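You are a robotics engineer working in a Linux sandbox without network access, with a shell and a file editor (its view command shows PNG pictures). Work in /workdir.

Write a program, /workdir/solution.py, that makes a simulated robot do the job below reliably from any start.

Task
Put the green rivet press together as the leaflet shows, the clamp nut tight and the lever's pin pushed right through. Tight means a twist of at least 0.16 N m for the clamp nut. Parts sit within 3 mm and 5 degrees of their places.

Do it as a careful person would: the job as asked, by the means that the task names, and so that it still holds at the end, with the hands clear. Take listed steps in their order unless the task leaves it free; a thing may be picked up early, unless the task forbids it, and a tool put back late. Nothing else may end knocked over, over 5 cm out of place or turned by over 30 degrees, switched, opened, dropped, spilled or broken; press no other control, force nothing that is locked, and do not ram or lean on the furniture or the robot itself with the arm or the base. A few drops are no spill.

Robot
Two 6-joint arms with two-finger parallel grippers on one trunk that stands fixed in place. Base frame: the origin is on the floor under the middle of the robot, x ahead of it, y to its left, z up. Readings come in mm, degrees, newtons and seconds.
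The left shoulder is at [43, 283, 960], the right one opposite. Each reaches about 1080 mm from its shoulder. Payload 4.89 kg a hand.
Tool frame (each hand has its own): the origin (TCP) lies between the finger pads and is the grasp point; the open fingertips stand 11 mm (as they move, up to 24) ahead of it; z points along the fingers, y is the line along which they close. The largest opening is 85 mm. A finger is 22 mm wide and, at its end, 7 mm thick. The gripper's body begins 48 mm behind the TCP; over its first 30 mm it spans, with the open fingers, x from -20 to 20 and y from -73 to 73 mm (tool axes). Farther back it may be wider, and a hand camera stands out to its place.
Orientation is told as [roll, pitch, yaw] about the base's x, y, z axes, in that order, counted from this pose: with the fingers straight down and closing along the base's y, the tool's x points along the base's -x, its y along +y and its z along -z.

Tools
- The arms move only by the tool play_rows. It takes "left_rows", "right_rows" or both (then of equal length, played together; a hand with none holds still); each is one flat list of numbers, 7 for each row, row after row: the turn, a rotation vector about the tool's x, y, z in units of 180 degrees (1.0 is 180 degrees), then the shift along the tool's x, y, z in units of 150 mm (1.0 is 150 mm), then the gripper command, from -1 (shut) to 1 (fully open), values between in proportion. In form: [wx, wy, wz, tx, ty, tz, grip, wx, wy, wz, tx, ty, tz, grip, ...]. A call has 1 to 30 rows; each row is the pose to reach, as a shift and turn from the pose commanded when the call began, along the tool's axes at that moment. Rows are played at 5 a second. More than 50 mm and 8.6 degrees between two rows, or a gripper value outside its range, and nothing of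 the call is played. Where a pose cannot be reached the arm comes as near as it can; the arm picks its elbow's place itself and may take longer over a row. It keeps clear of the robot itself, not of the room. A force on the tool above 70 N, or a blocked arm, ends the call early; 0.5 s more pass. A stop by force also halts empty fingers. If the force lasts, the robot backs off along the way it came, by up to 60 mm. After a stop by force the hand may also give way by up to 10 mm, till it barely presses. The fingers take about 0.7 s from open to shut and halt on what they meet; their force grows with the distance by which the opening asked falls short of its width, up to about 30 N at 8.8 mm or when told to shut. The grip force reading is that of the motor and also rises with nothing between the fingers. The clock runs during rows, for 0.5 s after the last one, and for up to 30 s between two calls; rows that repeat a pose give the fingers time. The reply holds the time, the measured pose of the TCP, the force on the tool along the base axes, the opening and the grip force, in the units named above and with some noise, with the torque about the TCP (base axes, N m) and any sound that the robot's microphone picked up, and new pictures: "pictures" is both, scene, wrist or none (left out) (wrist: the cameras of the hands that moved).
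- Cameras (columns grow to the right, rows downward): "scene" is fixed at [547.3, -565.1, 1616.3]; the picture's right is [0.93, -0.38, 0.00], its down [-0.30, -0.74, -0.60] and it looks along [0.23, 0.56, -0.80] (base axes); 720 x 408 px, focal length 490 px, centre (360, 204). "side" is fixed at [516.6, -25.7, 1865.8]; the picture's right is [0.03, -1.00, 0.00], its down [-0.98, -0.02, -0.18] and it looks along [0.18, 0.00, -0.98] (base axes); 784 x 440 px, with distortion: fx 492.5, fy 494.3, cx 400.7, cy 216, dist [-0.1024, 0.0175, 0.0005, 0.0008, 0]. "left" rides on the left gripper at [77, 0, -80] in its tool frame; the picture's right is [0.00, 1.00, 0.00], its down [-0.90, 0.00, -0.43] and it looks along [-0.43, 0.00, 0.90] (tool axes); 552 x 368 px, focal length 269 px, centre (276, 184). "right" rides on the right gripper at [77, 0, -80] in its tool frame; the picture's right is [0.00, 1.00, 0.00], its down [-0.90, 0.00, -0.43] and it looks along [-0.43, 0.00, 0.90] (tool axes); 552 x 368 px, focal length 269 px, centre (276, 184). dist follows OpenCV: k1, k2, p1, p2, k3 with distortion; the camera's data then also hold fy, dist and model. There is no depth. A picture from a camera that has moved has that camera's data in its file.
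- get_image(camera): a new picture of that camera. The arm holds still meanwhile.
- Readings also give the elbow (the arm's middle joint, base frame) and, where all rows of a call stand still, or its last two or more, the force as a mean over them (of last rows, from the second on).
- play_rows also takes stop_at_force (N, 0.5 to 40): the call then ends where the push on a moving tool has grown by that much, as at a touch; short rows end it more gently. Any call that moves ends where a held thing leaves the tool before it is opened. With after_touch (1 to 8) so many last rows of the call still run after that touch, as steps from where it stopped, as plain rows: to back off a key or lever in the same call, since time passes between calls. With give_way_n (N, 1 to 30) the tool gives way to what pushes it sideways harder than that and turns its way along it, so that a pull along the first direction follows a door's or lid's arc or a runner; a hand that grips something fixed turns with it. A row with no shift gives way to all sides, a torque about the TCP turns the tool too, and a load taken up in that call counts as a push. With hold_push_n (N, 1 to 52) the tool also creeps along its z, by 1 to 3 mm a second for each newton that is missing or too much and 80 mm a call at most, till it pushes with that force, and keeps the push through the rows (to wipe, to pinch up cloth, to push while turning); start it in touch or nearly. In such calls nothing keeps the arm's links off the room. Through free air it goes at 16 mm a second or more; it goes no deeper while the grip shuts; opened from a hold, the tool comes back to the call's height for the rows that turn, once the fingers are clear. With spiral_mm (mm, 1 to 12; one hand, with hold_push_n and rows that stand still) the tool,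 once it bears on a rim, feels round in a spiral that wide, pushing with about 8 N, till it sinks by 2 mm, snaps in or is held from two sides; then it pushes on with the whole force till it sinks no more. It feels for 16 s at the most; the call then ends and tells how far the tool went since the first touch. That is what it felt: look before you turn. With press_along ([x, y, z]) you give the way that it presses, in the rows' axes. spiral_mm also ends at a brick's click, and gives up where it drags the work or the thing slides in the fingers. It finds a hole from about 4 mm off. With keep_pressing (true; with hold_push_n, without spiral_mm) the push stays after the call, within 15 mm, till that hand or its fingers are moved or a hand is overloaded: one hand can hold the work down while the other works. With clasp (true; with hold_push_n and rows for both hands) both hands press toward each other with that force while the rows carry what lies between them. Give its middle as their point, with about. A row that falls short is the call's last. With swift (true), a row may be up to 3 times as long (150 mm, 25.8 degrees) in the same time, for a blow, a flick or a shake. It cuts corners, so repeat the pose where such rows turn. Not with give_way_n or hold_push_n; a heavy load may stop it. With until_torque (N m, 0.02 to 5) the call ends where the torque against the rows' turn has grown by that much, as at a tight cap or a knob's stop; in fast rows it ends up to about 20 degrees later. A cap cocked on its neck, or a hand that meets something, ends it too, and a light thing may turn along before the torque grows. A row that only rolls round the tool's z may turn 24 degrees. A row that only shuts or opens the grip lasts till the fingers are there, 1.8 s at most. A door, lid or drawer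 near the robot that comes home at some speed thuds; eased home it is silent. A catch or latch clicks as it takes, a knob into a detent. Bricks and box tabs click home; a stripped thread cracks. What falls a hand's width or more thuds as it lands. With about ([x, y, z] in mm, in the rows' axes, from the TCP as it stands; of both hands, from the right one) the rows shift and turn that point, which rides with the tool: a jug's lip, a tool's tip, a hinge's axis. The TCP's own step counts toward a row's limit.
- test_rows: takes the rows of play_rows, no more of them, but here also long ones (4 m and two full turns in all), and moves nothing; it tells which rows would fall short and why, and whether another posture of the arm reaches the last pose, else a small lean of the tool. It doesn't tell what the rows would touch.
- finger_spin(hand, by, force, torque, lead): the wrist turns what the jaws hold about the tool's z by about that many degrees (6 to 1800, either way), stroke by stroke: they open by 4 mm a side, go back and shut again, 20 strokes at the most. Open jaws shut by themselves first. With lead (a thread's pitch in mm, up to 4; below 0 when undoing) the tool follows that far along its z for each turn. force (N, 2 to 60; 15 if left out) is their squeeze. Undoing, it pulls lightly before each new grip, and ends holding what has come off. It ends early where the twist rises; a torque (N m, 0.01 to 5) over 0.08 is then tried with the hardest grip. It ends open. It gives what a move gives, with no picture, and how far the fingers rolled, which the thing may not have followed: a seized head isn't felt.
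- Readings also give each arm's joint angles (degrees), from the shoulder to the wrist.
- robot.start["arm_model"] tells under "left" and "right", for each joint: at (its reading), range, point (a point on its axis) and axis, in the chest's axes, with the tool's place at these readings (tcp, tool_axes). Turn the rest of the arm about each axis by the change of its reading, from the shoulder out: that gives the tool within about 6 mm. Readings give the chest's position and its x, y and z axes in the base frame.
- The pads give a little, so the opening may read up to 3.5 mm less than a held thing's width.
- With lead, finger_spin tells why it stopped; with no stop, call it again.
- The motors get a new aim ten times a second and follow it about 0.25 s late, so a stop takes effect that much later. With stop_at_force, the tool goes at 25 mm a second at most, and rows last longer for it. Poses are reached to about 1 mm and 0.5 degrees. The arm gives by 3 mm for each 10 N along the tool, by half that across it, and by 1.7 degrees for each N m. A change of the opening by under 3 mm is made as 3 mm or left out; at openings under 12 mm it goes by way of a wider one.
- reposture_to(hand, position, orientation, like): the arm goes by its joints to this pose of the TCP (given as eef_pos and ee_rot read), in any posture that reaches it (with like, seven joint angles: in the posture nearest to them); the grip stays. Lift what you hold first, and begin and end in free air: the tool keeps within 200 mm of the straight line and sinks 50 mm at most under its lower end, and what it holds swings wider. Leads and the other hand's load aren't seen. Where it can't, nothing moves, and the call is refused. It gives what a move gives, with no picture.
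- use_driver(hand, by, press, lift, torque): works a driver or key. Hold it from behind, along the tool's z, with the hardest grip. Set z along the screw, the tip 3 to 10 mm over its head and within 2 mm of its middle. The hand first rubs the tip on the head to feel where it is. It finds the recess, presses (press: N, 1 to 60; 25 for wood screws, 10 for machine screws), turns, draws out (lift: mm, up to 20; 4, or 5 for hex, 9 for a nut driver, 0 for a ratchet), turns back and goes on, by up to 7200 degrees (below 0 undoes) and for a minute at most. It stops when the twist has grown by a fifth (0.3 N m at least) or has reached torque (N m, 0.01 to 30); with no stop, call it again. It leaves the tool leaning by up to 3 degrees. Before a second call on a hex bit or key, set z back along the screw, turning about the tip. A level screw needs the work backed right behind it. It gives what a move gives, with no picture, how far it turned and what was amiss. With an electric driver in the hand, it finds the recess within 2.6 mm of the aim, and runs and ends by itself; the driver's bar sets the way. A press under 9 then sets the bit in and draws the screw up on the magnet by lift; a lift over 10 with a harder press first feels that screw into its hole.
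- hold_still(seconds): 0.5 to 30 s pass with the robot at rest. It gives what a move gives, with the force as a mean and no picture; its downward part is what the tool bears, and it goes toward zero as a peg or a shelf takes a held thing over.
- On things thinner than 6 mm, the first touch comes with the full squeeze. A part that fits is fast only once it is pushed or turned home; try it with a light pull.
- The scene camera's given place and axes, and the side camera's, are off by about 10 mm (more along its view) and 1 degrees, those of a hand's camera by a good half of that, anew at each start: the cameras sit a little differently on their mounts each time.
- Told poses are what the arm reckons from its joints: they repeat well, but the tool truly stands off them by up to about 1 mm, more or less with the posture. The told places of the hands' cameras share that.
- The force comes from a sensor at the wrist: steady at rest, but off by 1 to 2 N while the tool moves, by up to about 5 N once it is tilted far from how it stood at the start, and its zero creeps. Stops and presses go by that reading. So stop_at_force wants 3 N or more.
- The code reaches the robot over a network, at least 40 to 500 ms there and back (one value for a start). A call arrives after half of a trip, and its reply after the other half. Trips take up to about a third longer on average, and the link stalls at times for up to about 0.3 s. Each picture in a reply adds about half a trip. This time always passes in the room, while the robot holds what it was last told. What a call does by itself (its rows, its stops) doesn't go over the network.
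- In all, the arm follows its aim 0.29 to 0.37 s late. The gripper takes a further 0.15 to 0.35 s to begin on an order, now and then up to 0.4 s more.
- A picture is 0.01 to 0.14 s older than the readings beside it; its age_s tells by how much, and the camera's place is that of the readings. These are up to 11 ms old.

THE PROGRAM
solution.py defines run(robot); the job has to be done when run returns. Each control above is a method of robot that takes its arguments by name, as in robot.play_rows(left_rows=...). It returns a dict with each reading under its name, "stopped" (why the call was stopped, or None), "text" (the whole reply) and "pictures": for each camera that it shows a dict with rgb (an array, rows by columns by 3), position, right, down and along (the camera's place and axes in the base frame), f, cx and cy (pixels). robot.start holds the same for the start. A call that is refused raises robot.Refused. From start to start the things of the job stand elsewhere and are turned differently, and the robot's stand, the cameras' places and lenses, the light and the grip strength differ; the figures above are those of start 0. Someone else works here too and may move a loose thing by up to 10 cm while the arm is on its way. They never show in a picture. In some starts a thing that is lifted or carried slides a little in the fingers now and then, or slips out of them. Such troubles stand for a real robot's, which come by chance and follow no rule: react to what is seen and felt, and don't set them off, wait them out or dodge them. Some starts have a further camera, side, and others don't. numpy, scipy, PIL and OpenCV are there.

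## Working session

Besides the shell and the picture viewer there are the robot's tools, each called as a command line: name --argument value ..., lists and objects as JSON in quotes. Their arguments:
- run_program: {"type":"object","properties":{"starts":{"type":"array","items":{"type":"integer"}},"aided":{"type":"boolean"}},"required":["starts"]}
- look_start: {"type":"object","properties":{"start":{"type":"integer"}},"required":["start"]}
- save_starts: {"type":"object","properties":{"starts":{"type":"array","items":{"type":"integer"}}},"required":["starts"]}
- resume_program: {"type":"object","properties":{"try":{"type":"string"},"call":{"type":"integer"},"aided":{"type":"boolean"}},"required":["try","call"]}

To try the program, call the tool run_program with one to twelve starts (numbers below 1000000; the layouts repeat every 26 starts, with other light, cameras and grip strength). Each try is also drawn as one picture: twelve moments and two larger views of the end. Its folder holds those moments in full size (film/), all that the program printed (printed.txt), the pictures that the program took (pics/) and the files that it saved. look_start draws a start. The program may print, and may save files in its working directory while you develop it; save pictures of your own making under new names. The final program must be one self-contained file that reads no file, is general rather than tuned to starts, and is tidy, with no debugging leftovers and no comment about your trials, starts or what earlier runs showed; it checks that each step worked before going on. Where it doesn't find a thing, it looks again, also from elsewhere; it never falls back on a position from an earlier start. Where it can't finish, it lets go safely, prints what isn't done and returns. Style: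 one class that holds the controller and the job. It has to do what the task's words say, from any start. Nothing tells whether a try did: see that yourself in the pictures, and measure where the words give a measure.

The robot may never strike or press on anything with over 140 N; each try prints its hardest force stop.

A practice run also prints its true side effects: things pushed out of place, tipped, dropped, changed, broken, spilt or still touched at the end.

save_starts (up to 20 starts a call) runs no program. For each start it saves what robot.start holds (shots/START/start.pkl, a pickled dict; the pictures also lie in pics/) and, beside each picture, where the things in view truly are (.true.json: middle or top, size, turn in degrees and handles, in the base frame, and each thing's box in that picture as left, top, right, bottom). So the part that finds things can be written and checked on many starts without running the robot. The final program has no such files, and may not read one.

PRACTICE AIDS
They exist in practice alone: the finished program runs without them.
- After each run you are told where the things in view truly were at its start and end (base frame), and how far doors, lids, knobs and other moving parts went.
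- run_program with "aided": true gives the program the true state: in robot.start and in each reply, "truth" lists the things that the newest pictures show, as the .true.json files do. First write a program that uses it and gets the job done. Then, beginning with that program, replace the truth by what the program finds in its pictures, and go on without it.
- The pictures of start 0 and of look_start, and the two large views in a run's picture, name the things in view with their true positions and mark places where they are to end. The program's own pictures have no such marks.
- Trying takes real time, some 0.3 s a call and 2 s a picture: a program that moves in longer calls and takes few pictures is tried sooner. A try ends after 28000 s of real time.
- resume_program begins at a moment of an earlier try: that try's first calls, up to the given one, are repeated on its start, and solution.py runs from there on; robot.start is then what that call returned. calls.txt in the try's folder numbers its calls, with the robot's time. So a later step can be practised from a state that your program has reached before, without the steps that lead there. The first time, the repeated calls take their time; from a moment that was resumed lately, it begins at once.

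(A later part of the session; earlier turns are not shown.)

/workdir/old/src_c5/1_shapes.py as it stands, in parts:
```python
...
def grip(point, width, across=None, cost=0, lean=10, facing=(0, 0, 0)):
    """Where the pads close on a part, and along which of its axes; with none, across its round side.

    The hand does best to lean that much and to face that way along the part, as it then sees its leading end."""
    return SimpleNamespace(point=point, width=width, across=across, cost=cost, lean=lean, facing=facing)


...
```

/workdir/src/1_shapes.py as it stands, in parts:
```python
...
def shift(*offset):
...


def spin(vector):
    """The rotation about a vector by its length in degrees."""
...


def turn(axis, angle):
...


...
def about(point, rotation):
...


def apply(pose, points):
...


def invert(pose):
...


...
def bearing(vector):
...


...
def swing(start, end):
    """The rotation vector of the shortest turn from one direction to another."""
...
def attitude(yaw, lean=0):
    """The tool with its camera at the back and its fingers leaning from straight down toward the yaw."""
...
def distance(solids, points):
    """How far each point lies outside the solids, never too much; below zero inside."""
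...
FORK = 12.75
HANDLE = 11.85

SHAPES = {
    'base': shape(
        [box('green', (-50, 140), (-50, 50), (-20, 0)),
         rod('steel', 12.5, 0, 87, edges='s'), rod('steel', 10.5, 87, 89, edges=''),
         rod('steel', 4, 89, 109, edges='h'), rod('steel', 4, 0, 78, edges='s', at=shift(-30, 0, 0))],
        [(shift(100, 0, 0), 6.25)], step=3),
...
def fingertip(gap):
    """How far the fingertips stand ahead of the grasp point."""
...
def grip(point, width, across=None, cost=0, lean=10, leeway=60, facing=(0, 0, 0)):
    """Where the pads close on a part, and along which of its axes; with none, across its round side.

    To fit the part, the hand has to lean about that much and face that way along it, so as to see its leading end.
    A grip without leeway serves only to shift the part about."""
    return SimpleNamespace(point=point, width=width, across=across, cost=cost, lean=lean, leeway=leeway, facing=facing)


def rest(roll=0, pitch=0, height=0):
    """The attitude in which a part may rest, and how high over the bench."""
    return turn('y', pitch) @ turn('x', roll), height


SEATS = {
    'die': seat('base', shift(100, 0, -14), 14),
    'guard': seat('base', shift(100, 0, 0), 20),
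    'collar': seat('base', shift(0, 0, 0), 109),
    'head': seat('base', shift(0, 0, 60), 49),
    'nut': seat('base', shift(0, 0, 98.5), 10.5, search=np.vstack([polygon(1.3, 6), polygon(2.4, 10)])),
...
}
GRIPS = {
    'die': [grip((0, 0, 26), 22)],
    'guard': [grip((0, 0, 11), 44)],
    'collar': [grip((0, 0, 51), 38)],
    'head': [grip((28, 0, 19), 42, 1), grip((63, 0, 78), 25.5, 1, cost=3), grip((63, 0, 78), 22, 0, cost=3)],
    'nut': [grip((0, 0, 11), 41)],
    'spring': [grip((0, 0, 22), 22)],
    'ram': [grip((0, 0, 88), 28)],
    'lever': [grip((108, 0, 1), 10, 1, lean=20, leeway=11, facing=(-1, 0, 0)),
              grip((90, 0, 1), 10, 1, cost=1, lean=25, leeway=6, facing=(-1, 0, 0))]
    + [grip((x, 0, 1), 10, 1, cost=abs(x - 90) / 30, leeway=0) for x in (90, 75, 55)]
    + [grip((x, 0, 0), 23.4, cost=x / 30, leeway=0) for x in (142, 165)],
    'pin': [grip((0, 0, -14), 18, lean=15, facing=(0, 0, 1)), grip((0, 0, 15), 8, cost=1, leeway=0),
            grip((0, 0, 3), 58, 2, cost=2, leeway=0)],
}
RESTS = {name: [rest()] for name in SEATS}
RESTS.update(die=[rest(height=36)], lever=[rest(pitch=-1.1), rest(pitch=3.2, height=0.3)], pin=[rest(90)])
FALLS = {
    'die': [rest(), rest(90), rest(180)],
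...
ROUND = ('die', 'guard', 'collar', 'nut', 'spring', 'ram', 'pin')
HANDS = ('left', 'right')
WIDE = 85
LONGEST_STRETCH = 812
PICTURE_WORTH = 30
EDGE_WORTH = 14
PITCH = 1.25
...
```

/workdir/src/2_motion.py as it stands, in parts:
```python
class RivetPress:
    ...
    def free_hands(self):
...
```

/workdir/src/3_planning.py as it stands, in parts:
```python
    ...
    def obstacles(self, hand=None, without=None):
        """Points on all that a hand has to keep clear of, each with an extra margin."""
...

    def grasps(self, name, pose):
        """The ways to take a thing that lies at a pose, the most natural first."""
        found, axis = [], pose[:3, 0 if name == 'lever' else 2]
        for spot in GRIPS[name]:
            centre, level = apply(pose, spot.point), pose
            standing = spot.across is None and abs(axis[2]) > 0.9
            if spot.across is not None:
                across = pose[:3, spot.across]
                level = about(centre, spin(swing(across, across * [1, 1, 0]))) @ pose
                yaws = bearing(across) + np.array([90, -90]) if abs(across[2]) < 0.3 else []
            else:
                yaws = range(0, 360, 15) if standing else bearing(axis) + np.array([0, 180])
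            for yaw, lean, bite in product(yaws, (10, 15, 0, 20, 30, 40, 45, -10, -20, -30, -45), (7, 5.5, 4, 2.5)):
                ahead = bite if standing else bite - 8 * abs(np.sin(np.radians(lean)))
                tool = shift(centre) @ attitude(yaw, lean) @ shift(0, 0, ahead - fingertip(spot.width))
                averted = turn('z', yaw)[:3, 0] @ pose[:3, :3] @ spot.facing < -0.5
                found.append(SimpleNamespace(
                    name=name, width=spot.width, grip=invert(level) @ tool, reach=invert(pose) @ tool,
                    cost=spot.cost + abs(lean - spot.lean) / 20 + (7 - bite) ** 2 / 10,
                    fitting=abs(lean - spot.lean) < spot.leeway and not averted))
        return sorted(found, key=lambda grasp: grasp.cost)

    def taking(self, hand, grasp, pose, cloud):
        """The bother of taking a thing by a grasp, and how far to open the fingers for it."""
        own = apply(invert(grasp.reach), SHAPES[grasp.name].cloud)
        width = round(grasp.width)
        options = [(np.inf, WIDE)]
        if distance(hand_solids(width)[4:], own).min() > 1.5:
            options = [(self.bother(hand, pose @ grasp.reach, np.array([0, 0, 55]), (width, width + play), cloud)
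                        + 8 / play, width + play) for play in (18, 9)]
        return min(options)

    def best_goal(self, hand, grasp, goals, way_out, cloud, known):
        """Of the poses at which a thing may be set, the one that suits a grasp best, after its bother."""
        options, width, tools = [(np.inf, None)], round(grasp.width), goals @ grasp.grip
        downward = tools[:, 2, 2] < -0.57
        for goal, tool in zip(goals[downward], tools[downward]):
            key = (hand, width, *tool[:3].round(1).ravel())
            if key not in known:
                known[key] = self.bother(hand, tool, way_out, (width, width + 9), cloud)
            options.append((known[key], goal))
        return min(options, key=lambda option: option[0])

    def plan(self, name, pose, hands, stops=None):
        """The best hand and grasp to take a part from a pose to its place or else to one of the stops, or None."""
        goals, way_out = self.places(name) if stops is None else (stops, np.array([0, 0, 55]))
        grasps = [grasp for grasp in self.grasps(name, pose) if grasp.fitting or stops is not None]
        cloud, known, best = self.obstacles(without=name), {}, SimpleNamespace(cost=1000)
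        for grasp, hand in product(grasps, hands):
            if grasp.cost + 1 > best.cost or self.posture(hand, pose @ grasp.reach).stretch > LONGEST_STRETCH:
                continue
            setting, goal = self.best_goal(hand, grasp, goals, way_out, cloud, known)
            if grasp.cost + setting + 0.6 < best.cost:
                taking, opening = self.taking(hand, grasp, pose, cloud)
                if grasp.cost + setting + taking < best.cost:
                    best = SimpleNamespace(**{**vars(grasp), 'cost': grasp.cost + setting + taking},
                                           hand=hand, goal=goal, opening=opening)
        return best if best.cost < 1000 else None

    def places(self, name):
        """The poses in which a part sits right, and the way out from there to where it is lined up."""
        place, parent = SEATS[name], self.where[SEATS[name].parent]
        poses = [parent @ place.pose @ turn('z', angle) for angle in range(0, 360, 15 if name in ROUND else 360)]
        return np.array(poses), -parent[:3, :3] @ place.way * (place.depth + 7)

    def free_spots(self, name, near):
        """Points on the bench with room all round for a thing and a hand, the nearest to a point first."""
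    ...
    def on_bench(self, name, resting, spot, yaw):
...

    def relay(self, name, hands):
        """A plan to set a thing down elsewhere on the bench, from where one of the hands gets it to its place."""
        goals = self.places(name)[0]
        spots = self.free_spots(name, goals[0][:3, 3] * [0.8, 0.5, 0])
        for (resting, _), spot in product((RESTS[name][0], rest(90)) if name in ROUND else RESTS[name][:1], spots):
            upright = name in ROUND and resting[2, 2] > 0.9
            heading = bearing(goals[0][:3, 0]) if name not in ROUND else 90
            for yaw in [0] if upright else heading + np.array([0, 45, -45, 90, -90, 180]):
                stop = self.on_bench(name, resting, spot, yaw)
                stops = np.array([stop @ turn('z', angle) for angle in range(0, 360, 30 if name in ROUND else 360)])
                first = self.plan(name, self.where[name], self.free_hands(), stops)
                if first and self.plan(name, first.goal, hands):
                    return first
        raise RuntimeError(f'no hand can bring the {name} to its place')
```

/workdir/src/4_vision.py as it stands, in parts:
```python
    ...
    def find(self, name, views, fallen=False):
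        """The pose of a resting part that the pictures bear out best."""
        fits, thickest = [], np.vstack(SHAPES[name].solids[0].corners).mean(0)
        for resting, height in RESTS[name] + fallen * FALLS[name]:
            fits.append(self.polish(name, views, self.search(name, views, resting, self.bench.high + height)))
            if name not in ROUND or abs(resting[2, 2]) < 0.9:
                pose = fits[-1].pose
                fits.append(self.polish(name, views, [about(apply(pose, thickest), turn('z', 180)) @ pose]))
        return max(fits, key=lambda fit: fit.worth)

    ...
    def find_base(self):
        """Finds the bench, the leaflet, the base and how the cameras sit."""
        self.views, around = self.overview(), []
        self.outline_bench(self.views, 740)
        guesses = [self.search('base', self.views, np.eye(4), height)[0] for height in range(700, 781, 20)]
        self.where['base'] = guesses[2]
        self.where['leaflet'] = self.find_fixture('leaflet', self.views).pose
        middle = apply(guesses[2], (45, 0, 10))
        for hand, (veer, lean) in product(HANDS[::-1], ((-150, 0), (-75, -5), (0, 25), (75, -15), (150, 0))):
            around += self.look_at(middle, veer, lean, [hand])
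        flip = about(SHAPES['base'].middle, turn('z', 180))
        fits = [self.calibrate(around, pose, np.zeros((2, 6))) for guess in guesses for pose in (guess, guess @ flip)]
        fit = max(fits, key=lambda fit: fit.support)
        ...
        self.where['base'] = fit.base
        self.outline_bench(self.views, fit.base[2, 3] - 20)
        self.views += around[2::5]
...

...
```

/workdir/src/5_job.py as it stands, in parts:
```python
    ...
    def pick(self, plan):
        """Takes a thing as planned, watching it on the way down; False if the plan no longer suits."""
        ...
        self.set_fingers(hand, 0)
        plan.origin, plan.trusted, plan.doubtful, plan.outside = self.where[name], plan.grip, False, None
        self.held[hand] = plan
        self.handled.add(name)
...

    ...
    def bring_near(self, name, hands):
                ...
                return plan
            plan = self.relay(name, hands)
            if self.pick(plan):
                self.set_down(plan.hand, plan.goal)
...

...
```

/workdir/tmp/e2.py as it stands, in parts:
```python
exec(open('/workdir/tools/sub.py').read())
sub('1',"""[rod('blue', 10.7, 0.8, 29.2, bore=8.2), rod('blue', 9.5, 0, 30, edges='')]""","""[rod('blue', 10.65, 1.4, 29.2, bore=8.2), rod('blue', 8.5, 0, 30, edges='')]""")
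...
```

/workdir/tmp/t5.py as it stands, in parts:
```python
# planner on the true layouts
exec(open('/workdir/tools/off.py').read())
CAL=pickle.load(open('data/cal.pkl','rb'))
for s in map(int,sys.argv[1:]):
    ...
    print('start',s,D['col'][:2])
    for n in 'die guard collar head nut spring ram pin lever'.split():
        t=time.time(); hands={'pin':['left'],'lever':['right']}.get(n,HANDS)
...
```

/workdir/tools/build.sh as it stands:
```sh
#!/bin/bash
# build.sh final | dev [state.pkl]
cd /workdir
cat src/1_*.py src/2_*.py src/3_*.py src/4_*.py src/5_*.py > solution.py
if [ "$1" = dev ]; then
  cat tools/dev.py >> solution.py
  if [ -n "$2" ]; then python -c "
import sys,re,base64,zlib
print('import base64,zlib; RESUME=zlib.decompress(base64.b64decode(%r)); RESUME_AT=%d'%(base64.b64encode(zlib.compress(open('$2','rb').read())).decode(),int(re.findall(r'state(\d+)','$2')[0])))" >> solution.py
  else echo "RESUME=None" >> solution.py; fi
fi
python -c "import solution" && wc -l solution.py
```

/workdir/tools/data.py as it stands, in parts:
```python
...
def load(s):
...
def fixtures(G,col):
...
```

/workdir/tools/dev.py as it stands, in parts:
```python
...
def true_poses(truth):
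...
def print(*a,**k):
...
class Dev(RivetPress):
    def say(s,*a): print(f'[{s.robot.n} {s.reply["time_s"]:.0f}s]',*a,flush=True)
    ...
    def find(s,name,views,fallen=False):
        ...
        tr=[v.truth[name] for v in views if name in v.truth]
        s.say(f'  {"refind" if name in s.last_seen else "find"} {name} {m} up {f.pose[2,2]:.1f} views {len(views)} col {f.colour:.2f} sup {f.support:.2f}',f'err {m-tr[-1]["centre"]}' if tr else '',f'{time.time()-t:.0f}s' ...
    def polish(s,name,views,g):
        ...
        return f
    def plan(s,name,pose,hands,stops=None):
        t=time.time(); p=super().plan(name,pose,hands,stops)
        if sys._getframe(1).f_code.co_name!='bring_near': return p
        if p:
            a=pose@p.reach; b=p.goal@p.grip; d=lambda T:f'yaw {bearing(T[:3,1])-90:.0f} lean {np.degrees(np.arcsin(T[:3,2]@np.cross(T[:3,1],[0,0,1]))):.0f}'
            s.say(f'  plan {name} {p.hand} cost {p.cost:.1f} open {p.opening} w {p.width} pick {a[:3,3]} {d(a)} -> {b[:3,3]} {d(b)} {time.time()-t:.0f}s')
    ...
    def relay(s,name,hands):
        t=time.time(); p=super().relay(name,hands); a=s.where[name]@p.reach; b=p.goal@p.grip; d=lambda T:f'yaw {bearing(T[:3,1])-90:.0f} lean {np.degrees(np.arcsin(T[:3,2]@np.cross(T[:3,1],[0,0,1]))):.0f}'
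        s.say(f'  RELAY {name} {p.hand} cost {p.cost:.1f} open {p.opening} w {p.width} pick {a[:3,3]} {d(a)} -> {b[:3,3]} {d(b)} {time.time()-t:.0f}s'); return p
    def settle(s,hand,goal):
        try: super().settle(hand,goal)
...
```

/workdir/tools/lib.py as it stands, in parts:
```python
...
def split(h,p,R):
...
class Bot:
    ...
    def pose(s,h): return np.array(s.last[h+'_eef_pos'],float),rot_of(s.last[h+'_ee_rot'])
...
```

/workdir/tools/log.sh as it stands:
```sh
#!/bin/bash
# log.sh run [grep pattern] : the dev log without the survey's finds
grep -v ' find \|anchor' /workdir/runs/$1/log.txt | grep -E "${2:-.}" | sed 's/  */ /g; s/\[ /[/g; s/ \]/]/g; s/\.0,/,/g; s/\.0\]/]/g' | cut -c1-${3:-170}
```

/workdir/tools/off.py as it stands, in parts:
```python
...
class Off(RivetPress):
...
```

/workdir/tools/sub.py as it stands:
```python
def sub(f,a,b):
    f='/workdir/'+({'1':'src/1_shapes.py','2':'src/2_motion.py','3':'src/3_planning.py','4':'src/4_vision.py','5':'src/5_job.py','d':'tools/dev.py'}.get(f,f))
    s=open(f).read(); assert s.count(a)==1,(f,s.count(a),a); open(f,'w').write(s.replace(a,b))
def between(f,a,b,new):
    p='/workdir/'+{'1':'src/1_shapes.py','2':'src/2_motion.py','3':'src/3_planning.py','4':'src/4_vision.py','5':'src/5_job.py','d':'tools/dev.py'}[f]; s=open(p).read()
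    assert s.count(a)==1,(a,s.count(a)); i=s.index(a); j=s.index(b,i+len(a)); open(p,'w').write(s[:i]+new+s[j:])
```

```bash
cd /workdir; for s in 1 2 3 4 5 6 7 8; do echo == $s; tools/log.sh 025_start$s 'TROUBLE|LOSE|SOUND|END' 150 | uniq -f2 | head -12; done; cat runs/025_start2/printed.txt | tail -5; ls runs/025_start2 | grep -v view | head -30
```

```text
== 1
[119 430s] LOSE die err [-19.6 7.6 -5.7] true [862, -57, 771] yaw -89 tilt 90
[119 430s] TROUBLE RuntimeError('the die does not sit in its place') ['logged', 'fit']
[140 488s] LOSE die err [10.5 -0.2 -13.5] true [862, -57, 771] yaw -89 tilt 90
[150 524s] LOSE die err [10. 0.1 -13.5] true [862, -57, 771] yaw -89 tilt 90
[160 559s] LOSE die err [10.1 -0. -13.5] true [862, -57, 771] yaw -89 tilt 90
[170 592s] LOSE die err [9.9 -0.1 -13.5] true [862, -57, 771] yaw -89 tilt 90
[177 607s] TROUBLE RuntimeError('no hand can bring the die to its place') ['fit', 'fetch', 'bring_near', 'relay']
[200 884s] END cpu 430
== 2
[145 338s] LOSE collar err [49.8 -56.9 0.7] true [622, 183, 770] yaw -178 tilt 0
[378 838s] TROUBLE RuntimeError('the right hand does not get to where it should') ['look_across', 'look_across', 'travel', 'settle']
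[404 886s] LOSE spring err [67.1 75.5 111.] true [722, -77, 751] yaw -114 tilt 90
[404 886s] TROUBLE RuntimeError('the spring does not sit in its place') ['logged', 'fit']
[425 926s] TROUBLE RuntimeError('no hand can bring the spring to its place') ['fit', 'fetch', 'bring_near', 'relay']
[445 1184s] END cpu 560
== 3
[199 484s] LOSE nut err [-49.5 81.3 1.] true [895, 217, 748] yaw -112 tilt 0
[382 913s] TROUBLE RuntimeError('the left hand does not get to where it should') ['look_across', 'look_across', 'travel', 'settle']
[529 1207s] END cpu 173
== 4
[375 918s] LOSE spring err [-0.8 5.6 -4.7] true [840, -57, 867] yaw -117 tilt 1
[375 918s] TROUBLE RuntimeError('the spring does not sit in its place') ['logged', 'fit']
[512 1176s] END cpu 172
== 5
[120 357s] TROUBLE RuntimeError('the die does not go in') ['logged', 'fit', 'insert', 'insert']
[189 486s] TROUBLE RuntimeError('the collar has slipped out') ['fetch', 'pick', 'check_hold', 'check_hold']
[190 489s] LOSE collar err [1. -10.2 45.2] true [638, -22, 770] yaw 153 tilt 0
[561 1297s] TROUBLE RuntimeError('the pin does not sit right in the hand') ['hang_lever', 'line_up', 'check_hold', 'check_hold']
[613 1396s] END cpu 194
== 6
[115 361s] TROUBLE RuntimeError('the die does not go in') ['logged', 'fit', 'insert', 'insert']
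[141 433s] TROUBLE RuntimeError('the die sits too badly in the hand') ['logged', 'fit', 'present']
[159 470s] LOSE die err [-71. -2. 55.4] true [951, -218, 751] yaw -92 tilt 90
[172 501s] LOSE die err [1. -0.2 -0.4] true [951, -218, 751] yaw -92 tilt 90
[243 656s] LOSE guard err [-58.5 20.5 0.4] true [1036, 236, 749] yaw -71 tilt 0
[583 1410s] TROUBLE RuntimeError('no hand can bring the lever to its place') ['hang_lever', 'fetch', 'bring_near', 'relay']
[602 1454s] TROUBLE RuntimeError('no hand can bring the lever to its place') ['logged', 'hang_lever', 'bring_near', 'relay']
[618 1495s] END cpu 217
== 7
[494 1118s] TROUBLE RuntimeError('the lever does not go into the fork') ['logged', 'hang_lever']
[518 1154s] TROUBLE RuntimeError('there is no free way for the left hand') ['logged', 'hang_lever', 'present', 'travel']
[802 1699s] END cpu 225
== 8
[115 322s] TROUBLE RuntimeError('the die does not go in') ['logged', 'fit', 'insert', 'insert']
[428 974s] TROUBLE RuntimeError('the right hand does not get to where it should') ['look_across', 'look_across', 'travel', 'settle']
[541 1171s] TROUBLE RuntimeError('the lever does not go into the fork') ['logged', 'hang_lever']
[599 1281s] LOSE pin err [3.8 -1.4 -188.5] true [755, 153, 1025] yaw -120 tilt 99
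[681 1425s] TROUBLE RuntimeError('the lever does not go into the fork') ['logged', 'hang_lever']
[731 1505s] END cpu 195
Not done: spring, ram, lever, pin
[445 1184s] END cpu 560
calls.txt
film
film.png
log.txt
pics
printed.txt
solution.py
state0000.pkl
state0060.pkl
state0080.pkl
state0116.pkl
state0142.pkl
state0172.pkl
state0196.pkl
state0219.pkl
state0345.pkl
```

```bash
cd /workdir; export OMP_NUM_THREADS=1 OPENBLAS_NUM_THREADS=1; python - <<'E'
exec(open('/workdir/tools/sub.py').read())
sub('1',"""    'die': [grip((0, 0, 26), 22)],""","""    'die': [grip((0, 0, 26), 22), grip((0, 0, 17), 34, 2, cost=2, leeway=0)],""")
sub('1',"""    'collar': [grip((0, 0, 51), 38)],""","""    'collar': [grip((0, 0, 51), 38), grip((0, 0, 30), 60, 2, cost=2, leeway=0)],""")
sub('1',"""    'spring': [grip((0, 0, 22), 22)],""","""    'spring': [grip((0, 0, 22), 22), grip((0, 0, 15), 30, 2, cost=2, leeway=0)],""")
sub('1',"""    'ram': [grip((0, 0, 88), 28)],""","""    'ram': [grip((0, 0, 88), 28), grip((0, 0, 66), 14, cost=2, leeway=0)],""")
sub('1',"HANDS = (","REVERSIBLE = ('collar', 'spring')\nHANDS = (")
between('3',"    def grasps(self, name, pose):","    def taking(",
'''    def grasps(self, name, pose):
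        """The ways to take a thing that lies at a pose, the most natural first."""
        found, axis, readings = [], pose[:3, 0 if name == 'lever' else 2], [pose]
        if name in REVERSIBLE and abs(axis[2]) < 0.9:
            readings.append(pose @ about(SHAPES[name].middle, turn('x', 180)))
        for spot, held in product(GRIPS[name], readings):
            centre, standing = apply(held, spot.point), spot.across is None and abs(axis[2]) > 0.9
            if spot.across is None:
                yaws = range(0, 360, 15) if standing else bearing(axis) + np.array([0, 180])
            else:
                across = held[:3, spot.across]
                held = about(centre, spin(swing(across, across * [1, 1, 0]))) @ held
                yaws = bearing(across) + np.array([90, -90]) if abs(across[2]) < 0.3 else []
            for yaw, lean, bite in product(yaws, (10, 15, 0, 20, 30, 40, 45, -10, -20, -30, -45), (7, 5.5, 4, 2.5)):
                ahead = bite if standing else bite - 8 * abs(np.sin(np.radians(lean)))
                tool = shift(centre) @ attitude(yaw, lean) @ shift(0, 0, ahead - fingertip(spot.width))
                averted = turn('z', yaw)[:3, 0] @ pose[:3, :3] @ spot.facing < -0.5
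                found.append(SimpleNamespace(
                    name=name, width=spot.width, grip=invert(held) @ tool, reach=invert(pose) @ tool,
                    cost=spot.cost + abs(lean - spot.lean) / 20 + (7 - bite) ** 2 / 10,
                    fitting=abs(lean - spot.lean) < spot.leeway and not averted))
        return sorted(found, key=lambda grasp: grasp.cost)

''')
between('3',"    def plan(self, name, pose, hands, stops=None):","    def places(",
'''    def plan(self, name, pose, hands, stops=None, takings=None):
        """The best hand and grasp to take a part from a pose to its place or else to one of the stops, or None."""
        goals, way_out = self.places(name) if stops is None else (stops, np.array([0, 0, 55]))
        cloud, known, best = self.obstacles(without=name), {}, SimpleNamespace(cost=1000)
        takings = {} if takings is None else takings
        for (number, grasp), hand in product(enumerate(self.grasps(name, pose)), hands):
            if (grasp.cost + 1 > best.cost or (stops is None and not grasp.fitting)
                    or (goals @ grasp.grip)[:, 2, 2].min() > STEEPEST):
                continue
            if (number, hand) not in takings:
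                takings[number, hand] = self.taking(hand, grasp, pose, cloud)
            taking, opening = takings[number, hand]
            if grasp.cost + taking + 0.2 < best.cost:
                setting, goal = self.best_goal(hand, grasp, goals, way_out, cloud, known)
                if grasp.cost + taking + setting < best.cost:
                    best = SimpleNamespace(**{**vars(grasp), 'cost': grasp.cost + taking + setting},
                                           hand=hand, goal=goal, opening=opening)
        return best if best.cost < 1000 else None

''')
sub('3',"downward = tools[:, 2, 2] < -0.57","downward = tools[:, 2, 2] < STEEPEST")
sub('1',"LONGEST_STRETCH = 812\n","LONGEST_STRETCH = 812\nSTEEPEST = -0.57\n")
s=open('/workdir/src/3_planning.py').read(); i=s.index("    def relay(self, name, hands):")
open('/workdir/src/3_planning.py','w').write(s[:i]+'''    def relay(self, name, hands):
        """A plan to shift a part on the bench, best to where one of the hands gets it to its place; or None."""
        goal, takings, makeshift = self.places(name)[0][0], {}, None
        spots = self.free_spots(name, goal[:3, 3] * [0.8, 0.5, 0])
        for (resting, _), spot in product(STOPS[name], spots):
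            upright = name in ROUND and resting[2, 2] > 0.9
            heading = bearing(goal[:3, 0]) if name not in ROUND else 90
            for yaw in [0] if upright else heading + np.array([0, 45, -45, 90, -90, 180]):
                stop = self.on_bench(name, resting, spot, yaw)
                stops = np.array([stop @ turn('z', angle) for angle in range(0, 360, 30 if name in ROUND else 360)])
                first = self.plan(name, self.where[name], self.free_hands(), stops, takings)
                if first and self.plan(name, first.goal, hands):
                    return first
                makeshift = makeshift or first
        return makeshift

    def make_room(self, name):
        """A plan to take away the loose part that lies nearest to this one, or None."""
        tree = cKDTree(apply(self.where[name], SHAPES[name].cloud))
        loose = (set(SEATS) & set(self.where)) - self.done - {name} - {load.name for load in self.held.values()}
        gap, nearest = min([(60, '')] + [(tree.query(apply(self.where[other], SHAPES[other].cloud))[0].min(), other)
                                         for other in loose])
        return self.relay(nearest, HANDS) if nearest else None
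''')
sub('3',"gap, nearest = min(","_, nearest = min(")
sub('3',"""other)
                                         for other in loose])""","""other)
                                       for other in loose])""")
sub('1',"FALLS = {","""STOPS = {name: [rest(), rest(90)] for name in SEATS}
STOPS.update(head=[rest()], ram=[rest(84.75), rest()], lever=[rest(pitch=-1.1)], pin=[rest(90)])
FALLS = {""")
sub('5',"""            plan = self.relay(name, hands)
            if self.pick(plan):""","""            plan = self.relay(name, hands) or self.make_room(name)
            if not plan:
                raise RuntimeError(f'no hand can take the {name} from where it lies')
            if self.pick(plan):""")
sub('5',"""        plan.origin, plan.trusted, plan.doubtful, plan.outside = self.where[name], plan.grip, False, None
""","""        plan.origin = self.where[name] @ plan.reach @ invert(plan.grip)
        plan.trusted, plan.doubtful, plan.outside = plan.grip, False, None
""")
sub('4',"""        for resting, height in RESTS[name] + fallen * FALLS[name]:
""","""        rests = RESTS[name] + fallen * FALLS[name]
        for resting, height in rests + fallen * [(resting, PLATE) for resting, _ in rests]:
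""")
sub('1',"HANDLE = 11.85\n","HANDLE = 11.85\nPLATE = 20\n")
sub('1',"(-50, 50), (-20, 0)),","(-50, 50), (-PLATE, 0)),")
sub('4',"fit.base[2, 3] - 20)","fit.base[2, 3] - PLATE)")
sub('d',"""    def plan(s,name,pose,hands,stops=None):
        t=time.time(); p=super().plan(name,pose,hands,stops)""","""    def plan(s,name,pose,hands,*a):
        t=time.time(); p=super().plan(name,pose,hands,*a)""")
sub('d',"t=time.time(); p=super().relay(name,hands); a=","t=time.time(); p=super().relay(name,hands)\n        if not p: s.say(f'  RELAY {name} none {time.time()-t:.0f}s'); return p\n        a=")
E
cat > tmp/t32.py <<'E'
# planner on random fallen poses
exec(open('/workdir/tools/off.py').read())
CAL=pickle.load(open('data/cal.pkl','rb'))
rng=np.random.default_rng(int(sys.argv[1])); ORDER='die guard collar head nut spring ram pin lever'.split()
for k in range(int(sys.argv[2])):
    s=rng.integers(20); D=load(s); b=Off(); _,b.mount_error,b.bench=CAL[s]; b.done=set()
    b.where={**fixtures(G,D['col']),**true_poses(G,[t for v in D['views'][::-1] for t in v['truth']])}
    n=rng.choice(sys.argv[3:] or ['die','guard','collar','nut','spring','ram','pin','head'])
    for m in ORDER[:min(7,ORDER.index(n))]: b.where[m]=b.places(m)[0][0]; b.done.add(m)
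    fi=rng.integers(len(FALLS[n])); r=FALLS[n][fi][0]; home=b.where[n][:3,3]; goal=b.places(n)[0][0][:3,3]; cloud=b.obstacles(without=n)[:,:3]
    while True:
        spot=(home+(goal-home)*rng.random())[:2]+rng.normal(size=2)*50; P=b.on_bench(n,r,spot,rng.random()*360)
        if distance(SHAPES[n].solids,apply(invert(P),cloud)).min()>1 and distance(SHAPES['base'].solids,apply(invert(b.where['base'])@P,SHAPES[n].cloud)).min()>0: break
    b.where[n]=P; hands={'pin':['left'],'lever':['right']}.get(n,HANDS); t=time.time()
    line=f'{s} {n} up {P[2,2]:.0f} at {spot.round()} near {distance(SHAPES[n].solids,apply(invert(P),cloud)).min():.0f}:'
    lean=lambda T:f'{np.degrees(np.arcsin(T[:3,2]@np.cross(T[:3,1],[0,0,1]))):.0f}'
    for step in range(5):
        p=b.plan(n,b.where[n],hands)
        if p: line+=f' PLACE {p.cost:.1f} w{p.width} {lean(b.where[n]@p.reach)}>{lean(p.goal@p.grip)}'; break
        p=b.relay(n,hands) or b.make_room(n)
        if not p: line+=' STUCK'; break
        line+=f' [{p.name} {p.cost:.1f} w{p.width} {lean(b.where[p.name]@p.reach)}>{lean(p.goal@p.grip)} up {p.goal[2,2]:.0f}]'; b.where[p.name]=p.goal
    else: line+=' LOOP'
    print(line,f'{time.time()-t:.0f}s',flush=True)
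E
(timeout 500 python tmp/t32.py 1 22 > tmp/o1.txt 2>&1 & timeout 500 python tmp/t32.py 2 22 > tmp/o2.txt 2>&1; wait); cat tmp/o1.txt tmp/o2.txt | sort -k2,2 -k4,4
```

```text
1 collar up 0 at [919. 157.] near 3: PLACE 6.4 w38 40>-50 1s
14 collar up 0 at [825. 107.] near 26: [collar 1.4 w38 10>10 up 0] PLACE 3.2 w38 40>-50 2s
15 collar up 0 at [863. 206.] near 28: PLACE 5.2 w38 -45>45 0s
16 collar up 0 at [740. 202.] near 7: [collar 1.9 w38 0>0 up 0] PLACE 4.0 w38 40>-50 2s
19 collar up 0 at [945.  53.] near 3: [collar 3.7 w38 20>20 up 0] PLACE 3.1 w38 40>-50 3s
9 die up -1 at [ 814. -205.] near 32: [lever 3.1 w10 30>30 up 1] STUCK 12s
9 die up -1 at [854. -34.] near 3: STUCK 4s
11 die up 1 at [842. -99.] near 38: PLACE 2.5 w22 10>10 8s
3 die up 1 at [858.   5.] near 39: PLACE 2.4 w22 10>10 8s
0 guard up 0 at [890. 174.] near 37: PLACE 6.9 w44 40>-50 1s
17 guard up 0 at [895.  77.] near 35: [guard 3.4 w44 0>0 up 0] PLACE 5.5 w44 40>-50 2s
8 guard up 0 at [789. 528.] near 12: PLACE 6.0 w44 -45>45 1s
9 guard up 0 at [880. -49.] near 15: [guard 1.9 w44 10>10 up 0] PLACE 6.3 w44 -45>45 1s
10 head up 0 at [689. 257.] near 4: [head 5.3 w22 40>-50 up 1] PLACE 1.6 w42 10>10 1s
15 head up 0 at [657. 192.] near 45: [head 5.3 w22 40>-50 up 1] PLACE 1.5 w42 10>10 1s
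16 head up 0 at [684. 279.] near 60: PLACE 5.8 w22 40>-50 0s
19 head up 0 at [961.  92.] near 1: PLACE 9.2 w22 40>-50 0s
5 head up 0 at [758. 241.] near 122: [head 6.6 w22 45>-45 up 1] PLACE 1.5 w42 10>10 1s
8 head up 0 at [696. 294.] near 8: STUCK 0s
9 head up 0 at [806. 274.] near 87: [head 6.5 w22 45>-45 up 1] PLACE 1.5 w42 10>10 1s
10 nut up -1 at [838. 242.] near 21: STUCK 4s
10 nut up -1 at [932. 393.] near 80: STUCK 4s
12 nut up -1 at [865. 266.] near 9: STUCK 4s
5 nut up -1 at [891.   8.] near 30: STUCK 4s
6 nut up -1 at [898. 116.] near 40: STUCK 4s
17 nut up 0 at [831. 148.] near 26: [nut 4.9 w41 -10>-10 up 0] PLACE 3.4 w41 40>-50 2s
4 nut up 0 at [964.  62.] near 5: STUCK 0s
0 pin up 1 at [ 820. -148.] near 25: STUCK 22s
12 pin up 1 at [ 975. -124.] near 61: STUCK 11s
14 pin up 1 at [ 833. -217.] near 28: STUCK 20s
16 pin up 1 at [ 800. -210.] near 45: STUCK 25s
16 pin up 1 at [835. -53.] near 5: STUCK 15s
9 pin up 1 at [ 971. -274.] near 55: STUCK 12s
16 ram up -1 at [778. -68.] near 14: STUCK 15s
17 ram up -1 at [677.  60.] near 49: [ram 8.2 w14 45>-50 up 0] PLACE 5.5 w28 -30>55 8s
19 ram up -1 at [831. -26.] near 22: STUCK 15s
8 ram up -1 at [821.  35.] near 12: [ram 9.0 w14 45>-50 up 0] PLACE 4.5 w28 30>-55 6s
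0 ram up 0 at [890.   4.] near 8: STUCK 2s
6 ram up 0 at [ 840. -109.] near 7: PLACE 3.9 w28 30>-55 1s
6 ram up 0 at [ 876. -156.] near 25: [ram 6.7 w28 0>0 up 0] PLACE 5.5 w28 -30>55 1s
15 spring up 0 at [ 750. -321.] near 22: PLACE 4.5 w22 40>-50 0s
17 spring up 0 at [ 614. -141.] near 57: PLACE 3.8 w22 40>-50 1s
8 spring up 0 at [859. 197.] near 2: STUCK 3s
9 spring up 0 at [ 800. -129.] near 19: PLACE 3.8 w22 40>-50 1s
```

```bash
cd /workdir; export OMP_NUM_THREADS=1 OPENBLAS_NUM_THREADS=1; python - <<'E'
exec(open('/workdir/tools/sub.py').read())
between('1',"GRIPS = {","RESTS = {",'''GRIPS = {
    'die': [grip((0, 0, 26), 22), spare((0, 0, 20), 22), spare((0, 0, 17), 34, 2)],
    'guard': [grip((0, 0, 11), 44), spare((0, 0, 6), 44)],
    'collar': [grip((0, 0, 51), 38), spare((0, 0, 30), 60, 2)],
    'head': [grip((28, 0, 19), 42, 1), grip((63, 0, 78), 25.5, 1, cost=3), spare((63, 0, 78), 22, 0)],
    'nut': [grip((0, 0, 11), 41), spare((0, 0, 6), 41)],
    'spring': [grip((0, 0, 22), 22), spare((0, 0, 15), 30, 2)],
    'ram': [grip((0, 0, 88), 28), spare((0, 0, 66), 14)],
    'lever': [grip((108, 0, 1), 10, 1, lean=20, leeway=11, facing=(-1, 0, 0)),
              grip((90, 0, 1), 10, 1, cost=1, lean=25, leeway=6, facing=(-1, 0, 0)),
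              spare((75, 0, 1), 10, 1), spare((55, 0, 1), 10, 1), spare((142, 0, 0), 23.4, cost=5)],
    'pin': [grip((0, 0, -14), 18, lean=15, facing=(0, 0, 1)), spare((0, 0, 15), 8), spare((0, 0, 3), 58, 2)],
}
''')
sub('1','''its leading end.
    A grip without leeway serves only to shift the part about."""''','''its leading end."""''')
sub('1','''def rest(roll''','''def spare(point, width, across=None, cost=2):
    """A grip that serves only to shift a part about on the bench."""
    return grip(point, width, across, cost, leeway=0)


def rest(roll''')
sub('3',"ahead = bite if standing else bite - 8 * abs(np.sin(np.radians(lean)))","ahead = bite if standing and abs(lean) < 40 else bite - 8 * abs(np.sin(np.radians(lean)))")
E
(timeout 500 python tmp/t32.py 1 22 > tmp/o1.txt 2>&1 & timeout 500 python tmp/t32.py 3 22 nut guard die pin ram > tmp/o2.txt 2>&1; wait); cat tmp/o1.txt tmp/o2.txt | sort -k2,2 -k4,4
```

```text
1 collar up 0 at [919. 157.] near 3: PLACE 6.4 w38 40>-50 0s
14 collar up 0 at [825. 107.] near 26: [collar 1.4 w38 10>10 up 0] PLACE 3.2 w38 40>-50 2s
11 die up -1 at [804. -89.] near 38: [die 6.0 w22 40>-50 up 0] PLACE 7.0 w22 -45>45 8s
17 die up -1 at [873. -82.] near 22: [die 7.5 w22 40>-50 up 0] PLACE 7.6 w22 -45>45 8s
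6 die up -1 at [ 816. -150.] near 49: [die 6.0 w22 40>-50 up 0] PLACE 7.0 w22 -45>45 8s
9 die up -1 at [ 814. -205.] near 32: [die 5.5 w22 40>-50 up 0] PLACE 7.0 w22 -45>45 6s
11 die up 1 at [842. -99.] near 38: PLACE 2.5 w22 10>10 8s
14 guard up -1 at [677. -16.] near 41: [guard 6.1 w44 40>-49 up 0] PLACE 8.0 w44 40>-50 9s
4 guard up -1 at [805. 248.] near 103: [guard 5.7 w44 40>-50 up 0] PLACE 6.4 w44 -45>45 7s
17 guard up 0 at [895.  77.] near 35: [guard 3.4 w44 0>0 up 0] PLACE 5.5 w44 40>-50 2s
10 head up 0 at [689. 257.] near 4: [head 4.3 w22 40>-50 up 1] PLACE 1.6 w42 10>10 0s
15 head up 0 at [657. 192.] near 45: [head 4.3 w22 40>-50 up 1] PLACE 1.5 w42 10>10 0s
16 head up 0 at [684. 279.] near 60: [head 4.7 w22 40>-50 up 1] PLACE 1.5 w42 10>10 0s
5 head up 0 at [758. 241.] near 122: [head 5.6 w22 45>-45 up 1] PLACE 1.5 w42 10>10 0s
0 nut up -1 at [937. 288.] near 148: [nut 6.2 w41 40>-50 up 0] PLACE 4.1 w41 40>-50 5s
5 nut up -1 at [909. -86.] near 48: [nut 6.6 w41 40>-50 up 0] PLACE 3.5 w41 40>-50 5s
6 nut up -1 at [898. 116.] near 40: [nut 5.7 w41 40>-50 up 0] PLACE 3.7 w41 40>-50 5s
7 nut up -1 at [705. 244.] near 80: [nut 6.0 w41 40>-50 up 0] PLACE 3.6 w41 40>-50 9s
10 nut up 0 at [853. 288.] near 54: PLACE 7.4 w41 40>-50 0s
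16 nut up 0 at [876.  53.] near 15: STUCK 1s
16 nut up 0 at [891. 159.] near 40: [nut 3.9 w41 0>0 up 0] PLACE 3.2 w41 40>-50 2s
17 nut up 0 at [831. 148.] near 26: [nut 4.9 w41 -10>-10 up 0] PLACE 3.4 w41 40>-50 3s
2 nut up 0 at [870. 143.] near 1: [spring 3.3 w22 0>0 up 1] STUCK 8s
0 pin up 1 at [ 820. -148.] near 25: [pin 9.0 w18 45>-45 up 0] PLACE 4.3 w18 15>15 12s
10 pin up 1 at [886.  20.] near 32: [pin 10.9 w18 45>-45 up 0] PLACE 4.2 w18 15>15 10s
13 pin up 1 at [ 899. -375.] near 10: [pin 9.0 w18 45>-45 up 0] PLACE 4.4 w18 15>15 6s
14 pin up 1 at [ 833. -217.] near 28: [pin 11.6 w18 40>-50 up 0] PLACE 4.4 w18 15>15 9s
16 pin up 1 at [ 798. -144.] near 45: STUCK 31s
16 pin up 1 at [ 800. -210.] near 45: [pin 6.6 w18 45>-45 up 0] PLACE 4.5 w18 15>15 15s
16 pin up 1 at [835. -53.] near 5: [pin 9.3 w18 -45>45 up 0] PLACE 4.5 w18 15>15 9s
2 pin up 1 at [ 907. -299.] near 36: [pin 6.4 w18 45>-45 up 0] PLACE 4.2 w18 15>15 8s
8 pin up 1 at [762.  48.] near 3: STUCK 25s
9 pin up 1 at [ 971. -274.] near 55: [pin 7.8 w18 45>-45 up 0] PLACE 4.5 w18 15>15 6s
13 ram up -1 at [ 886. -222.] near 9: [lever 4.9 w10 20>20 up 1] STUCK 18s
17 ram up -1 at [677.  60.] near 49: [ram 5.7 w14 45>-50 up 0] PLACE 5.5 w28 -30>55 4s
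18 ram up -1 at [ 977. -181.] near 36: [ram 7.2 w14 45>-50 up 0] PLACE 7.1 w28 -30>55 2s
19 ram up -1 at [831. -26.] near 22: [ram 6.9 w14 45>-50 up 0] PLACE 5.3 w28 -30>55 5s
4 ram up -1 at [ 945. -108.] near 21: [ram 6.9 w14 45>-50 up 0] PLACE 6.3 w28 30>-55 3s
13 ram up 0 at [ 843. -326.] near 1: [pin 2.9 w18 15>15 up 0] STUCK 5s
15 ram up 0 at [904. -33.] near 41: PLACE 4.5 w28 30>-55 1s
6 ram up 0 at [ 840. -109.] near 7: PLACE 3.9 w28 30>-55 1s
6 ram up 0 at [ 876. -156.] near 25: [ram 6.7 w28 0>0 up 0] PLACE 5.5 w28 -30>55 1s
8 spring up 0 at [859. 197.] near 2: STUCK 3s
9 spring up 0 at [ 800. -129.] near 19: PLACE 3.8 w22 40>-50 1s
```

```bash
cd /workdir; export OMP_NUM_THREADS=1 OPENBLAS_NUM_THREADS=1; python -m pyflakes --version 2>/dev/null; tools/build.sh final; python -m pyflakes solution.py 2>/dev/null; awk 'length>120' solution.py; tools/build.sh dev; sed -n '/def hang_lever/,/the whole job/p' src/5_job.py
```

```text
1558 solution.py
        [rod('steel', 13.9, 82.1, 93.1), rod('steel', 13, 93.1, 94.2, edges='h'), rod('steel', 6.9, 12, 82.1, edges='s'),
1686 solution.py
    def hang_lever(self):
        """One hand holds the lever in the fork while the other pushes the pin through."""
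        handle = apply(self.places('lever')[0][0], (200, 0, 0))
        holder, pusher = sorted(HANDS, key=lambda hand: length(handle - self.shoulder[hand]) - length(
            self.where['base'][:3, 3] - self.shoulder[hand]))
        if not self.held:
            self.bring_near('lever', [holder])
        self.fetch('pin', [pusher])
        self.fetch('lever', [holder])
        self.park(pusher)
        self.present(holder)
        self.look_across(pusher, 'lever')
        self.line_up(holder, pusher)
        self.correct(holder, self.insert(holder, pusher, forces=(3, 3), beyond=0), 0)
        self.correct(holder, self.check_hold(holder, self.watch(holder, pusher)), 0)
        self.present(pusher)
        self.line_up(pusher)
        if not self.holds(holder):
            raise RuntimeError('the lever has slipped out')
        self.insert(pusher, forces=(14, 26), beyond=8)
        if not self.is_pinned(holder):
            raise RuntimeError('the pin has missed the hole in the lever')
        self.done.add('lever')
        try:
            if self.drive_home(pusher):
                self.done.add('pin')
            self.straighten(holder, pusher)
        finally:
            self.let_go(holder)
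            self.move_by(holder, (0, 0, 40), pace=8)
        resting = self.where['base'] @ shift(63, 0, 142) @ turn('y', LEVER_DROOP)
        if self.sits('lever', self.watch(holder, pusher), resting):
            self.done.add('straightening')

    # ------------------------------------------------------------ the whole job
```

run_program --starts '[0,1,2,4,6,7]' --aided true

```text
start 0: the program ran to its end; ended at 1298 s after 555 calls; force stops 0; side effects: none; picture: runs/031_start0/film.png
truly, at the start (base frame, mm): brass rivet die middle [880.0, -170.0, 793.0], turned -90.0 degrees; die guard middle [939.0, 460.0, 749.0], turned 9.0 degrees; column collar middle [800.0, 231.0, 770.0], turned -59.0 degrees; press head middle [663.0, 202.0, 786.0], turned 111.0 degrees; return spring middle [640.0, -183.0, 755.0], turned 106.0 degrees; press ram middle [892.0, 88.0, 787.0], turned -140.0 degrees; press lever middle [705.0, -210.0, 758.0], turned -90.0 degrees; pivot pin middle [894.0, -302.0, 748.0], turned -79.0 degrees; clamp nut middle [1026.0, 346.0, 748.0], turned 59.0 degrees
truly, at the end (base frame, mm): brass rivet die middle [790.0, 0.0, 763.0], turned -45.0 degrees; die guard middle [790.0, 0.0, 769.0], turned -6.0 degrees; column collar middle [790.0, 100.0, 790.0], turned -91.0 degrees; press head middle [790.0, 61.0, 866.0], turned -90.0 degrees; return spring middle [789.0, -1.0, 864.0], turned -165.0 degrees; press ram middle [789.0, 0.0, 844.0], turned 144.0 degrees; press lever middle [790.0, -66.0, 898.0], turned -90.0 degrees; pivot pin middle [779.0, 36.0, 901.0], turned -90.0 degrees; clamp nut middle [790.0, 100.0, 858.0], turned 40.0 degrees
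Not done: pin
[555 1298s] END cpu 170

start 1: the program ran to its end; ended at 3264 s after 980 calls; force stops 0; side effects: none; picture: runs/031_start1/film.png
truly, at the start (base frame, mm): brass rivet die middle [930.0, -220.0, 793.0], turned -90.0 degrees; die guard middle [762.0, 192.0, 749.0], turned -65.0 degrees; column collar middle [1058.0, 261.0, 770.0], turned 147.0 degrees; press head middle [992.0, 64.0, 786.0], turned 127.0 degrees; return spring middle [876.0, 168.0, 755.0], turned 89.0 degrees; press ram middle [818.0, -293.0, 787.0], turned -124.0 degrees; press lever middle [755.0, -260.0, 758.0], turned -90.0 degrees; pivot pin middle [989.0, -311.0, 748.0], turned -67.0 degrees; clamp nut middle [948.0, 332.0, 748.0], turned -11.0 degrees
truly, at the end (base frame, mm): brass rivet die middle [840.0, -50.0, 763.0], turned -90.0 degrees; die guard middle [839.0, -49.0, 769.0], turned -112.0 degrees; column collar middle [839.0, 50.0, 790.0], turned 89.0 degrees; press head middle [840.0, 11.0, 866.0], turned -90.0 degrees; return spring middle [840.0, -49.0, 864.0], turned 178.0 degrees; press ram middle [778.0, -170.0, 750.0], turned -151.0 degrees; press lever middle [732.0, 267.0, 751.0], turned -90.0 degrees; pivot pin middle [989.0, -311.0, 748.0], turned -67.0 degrees; clamp nut middle [840.0, 50.0, 858.0], turned -49.0 degrees
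Not done: ram, lever, pin, straightening
[980 3264s] END cpu 1086

start 2: the program ran to its end; ended at 1289 s after 627 calls; force stops 0; side effects: none; picture: runs/031_start2/film.png
truly, at the start (base frame, mm): brass rivet die middle [880.0, -170.0, 793.0], turned -90.0 degrees; die guard middle [853.0, 369.0, 749.0], turned -112.0 degrees; column collar middle [672.0, 126.0, 770.0], turned -178.0 degrees; press head middle [714.0, 240.0, 786.0], turned -15.0 degrees; return spring middle [894.0, 134.0, 755.0], turned 82.0 degrees; press ram middle [947.0, -301.0, 787.0], turned 50.0 degrees; press lever middle [776.0, -88.0, 751.0], turned -177.0 degrees; pivot pin middle [865.0, -322.0, 748.0], turned -84.0 degrees; clamp nut middle [951.0, 277.0, 748.0], turned -48.0 degrees
truly, at the end (base frame, mm): brass rivet die middle [790.0, 0.0, 763.0], turned -46.0 degrees; die guard middle [790.0, 0.0, 769.0], turned -157.0 degrees; column collar middle [790.0, 100.0, 790.0], turned 119.0 degrees; press head middle [790.0, 61.0, 866.0], turned -90.0 degrees; return spring middle [789.0, -1.0, 864.0], turned 116.0 degrees; press ram middle [789.0, 0.0, 844.0], turned 110.0 degrees; press lever middle [789.0, -66.0, 898.0], turned -90.0 degrees; pivot pin middle [779.0, 36.0, 901.0], turned -90.0 degrees; clamp nut middle [790.0, 100.0, 858.0], turned -94.0 degrees
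[627 1289s] END cpu 166

start 4: the program ran to its end; ended at 1147 s after 520 calls; force stops 0; side effects: none; picture: runs/031_start4/film.png
truly, at the start (base frame, mm): brass rivet die middle [930.0, -220.0, 793.0], turned -90.0 degrees; die guard middle [902.0, 314.0, 749.0], turned 12.0 degrees; column collar middle [672.0, 103.0, 770.0], turned -103.0 degrees; press head middle [805.0, 397.0, 786.0], turned 172.0 degrees; return spring middle [718.0, 22.0, 755.0], turned 168.0 degrees; press ram middle [922.0, -128.0, 787.0], turned 100.0 degrees; press lever middle [816.0, -200.0, 753.0], turned -112.0 degrees; pivot pin middle [789.0, -380.0, 748.0], turned -63.0 degrees; clamp nut middle [1007.0, 191.0, 748.0], turned -28.0 degrees
truly, at the end (base frame, mm): brass rivet die middle [840.0, -50.0, 763.0], turned -91.0 degrees; die guard middle [840.0, -50.0, 769.0], turned 27.0 degrees; column collar middle [840.0, 50.0, 790.0], turned -149.0 degrees; press head middle [840.0, 10.0, 866.0], turned -90.0 degrees; return spring middle [840.0, -51.0, 864.0], turned -117.0 degrees; press ram middle [840.0, -50.0, 844.0], turned 145.0 degrees; press lever middle [840.0, -116.0, 898.0], turned -90.0 degrees; pivot pin middle [830.0, -14.0, 901.0], turned -90.0 degrees; clamp nut middle [840.0, 50.0, 858.0], turned -47.0 degrees
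[520 1147s] END cpu 188

start 6: the program ran to its end; ended at 1220 s after 542 calls; force stops 0; side effects: none; picture: runs/031_start6/film.png
truly, at the start (base frame, mm): brass rivet die middle [880.0, -220.0, 793.0], turned -90.0 degrees; die guard middle [976.0, 256.0, 749.0], turned -73.0 degrees; column collar middle [964.0, 11.0, 770.0], turned 148.0 degrees; press head middle [744.0, 342.0, 786.0], turned 136.0 degrees; return spring middle [781.0, 157.0, 755.0], turned -45.0 degrees; press ram middle [911.0, -145.0, 787.0], turned 178.0 degrees; press lever middle [730.0, -323.0, 751.0], turned 76.0 degrees; pivot pin middle [890.0, -365.0, 748.0], turned -104.0 degrees; clamp nut middle [885.0, 166.0, 748.0], turned 111.0 degrees
truly, at the end (base frame, mm): brass rivet die middle [790.0, -50.0, 763.0], turned -135.0 degrees; die guard middle [790.0, -50.0, 769.0], turned -74.0 degrees; column collar middle [790.0, 50.0, 790.0], turned 104.0 degrees; press head middle [790.0, 10.0, 866.0], turned -90.0 degrees; return spring middle [790.0, -51.0, 864.0], turned 45.0 degrees; press ram middle [790.0, -50.0, 844.0], turned -167.0 degrees; press lever middle [790.0, -116.0, 898.0], turned -90.0 degrees; pivot pin middle [779.0, -14.0, 901.0], turned -89.0 degrees; clamp nut middle [790.0, 50.0, 858.0], turned 73.0 degrees
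Not done: pin
[542 1220s] END cpu 194

start 7: the program ran to its end; ended at 1236 s after 569 calls; force stops 0; side effects: none; picture: runs/031_start7/film.png
truly, at the start (base frame, mm): brass rivet die middle [880.0, -170.0, 793.0], turned -90.0 degrees; die guard middle [905.0, 435.0, 749.0], turned -14.0 degrees; column collar middle [834.0, 220.0, 770.0], turned 82.0 degrees; press head middle [762.0, 415.0, 786.0], turned 108.0 degrees; return spring middle [1039.0, -196.0, 755.0], turned 91.0 degrees; press ram middle [637.0, -262.0, 787.0], turned 72.0 degrees; press lever middle [725.0, -63.0, 751.0], turned -31.0 degrees; pivot pin middle [958.0, -321.0, 748.0], turned -85.0 degrees; clamp nut middle [856.0, 294.0, 748.0], turned 70.0 degrees
truly, at the end (base frame, mm): brass rivet die middle [790.0, 0.0, 763.0], turned -135.0 degrees; die guard middle [790.0, 0.0, 769.0], turned 0.0 degrees; column collar middle [790.0, 100.0, 790.0], turned 22.0 degrees; press head middle [790.0, 60.0, 866.0], turned -90.0 degrees; return spring middle [789.0, -1.0, 864.0], turned 135.0 degrees; press ram middle [790.0, -1.0, 844.0], turned 132.0 degrees; press lever middle [790.0, -67.0, 898.0], turned -90.0 degrees; pivot pin middle [779.0, 35.0, 901.0], turned -89.0 degrees; clamp nut middle [790.0, 100.0, 858.0], turned 37.0 degrees
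Not done: pin
[569 1236s] END cpu 179
```

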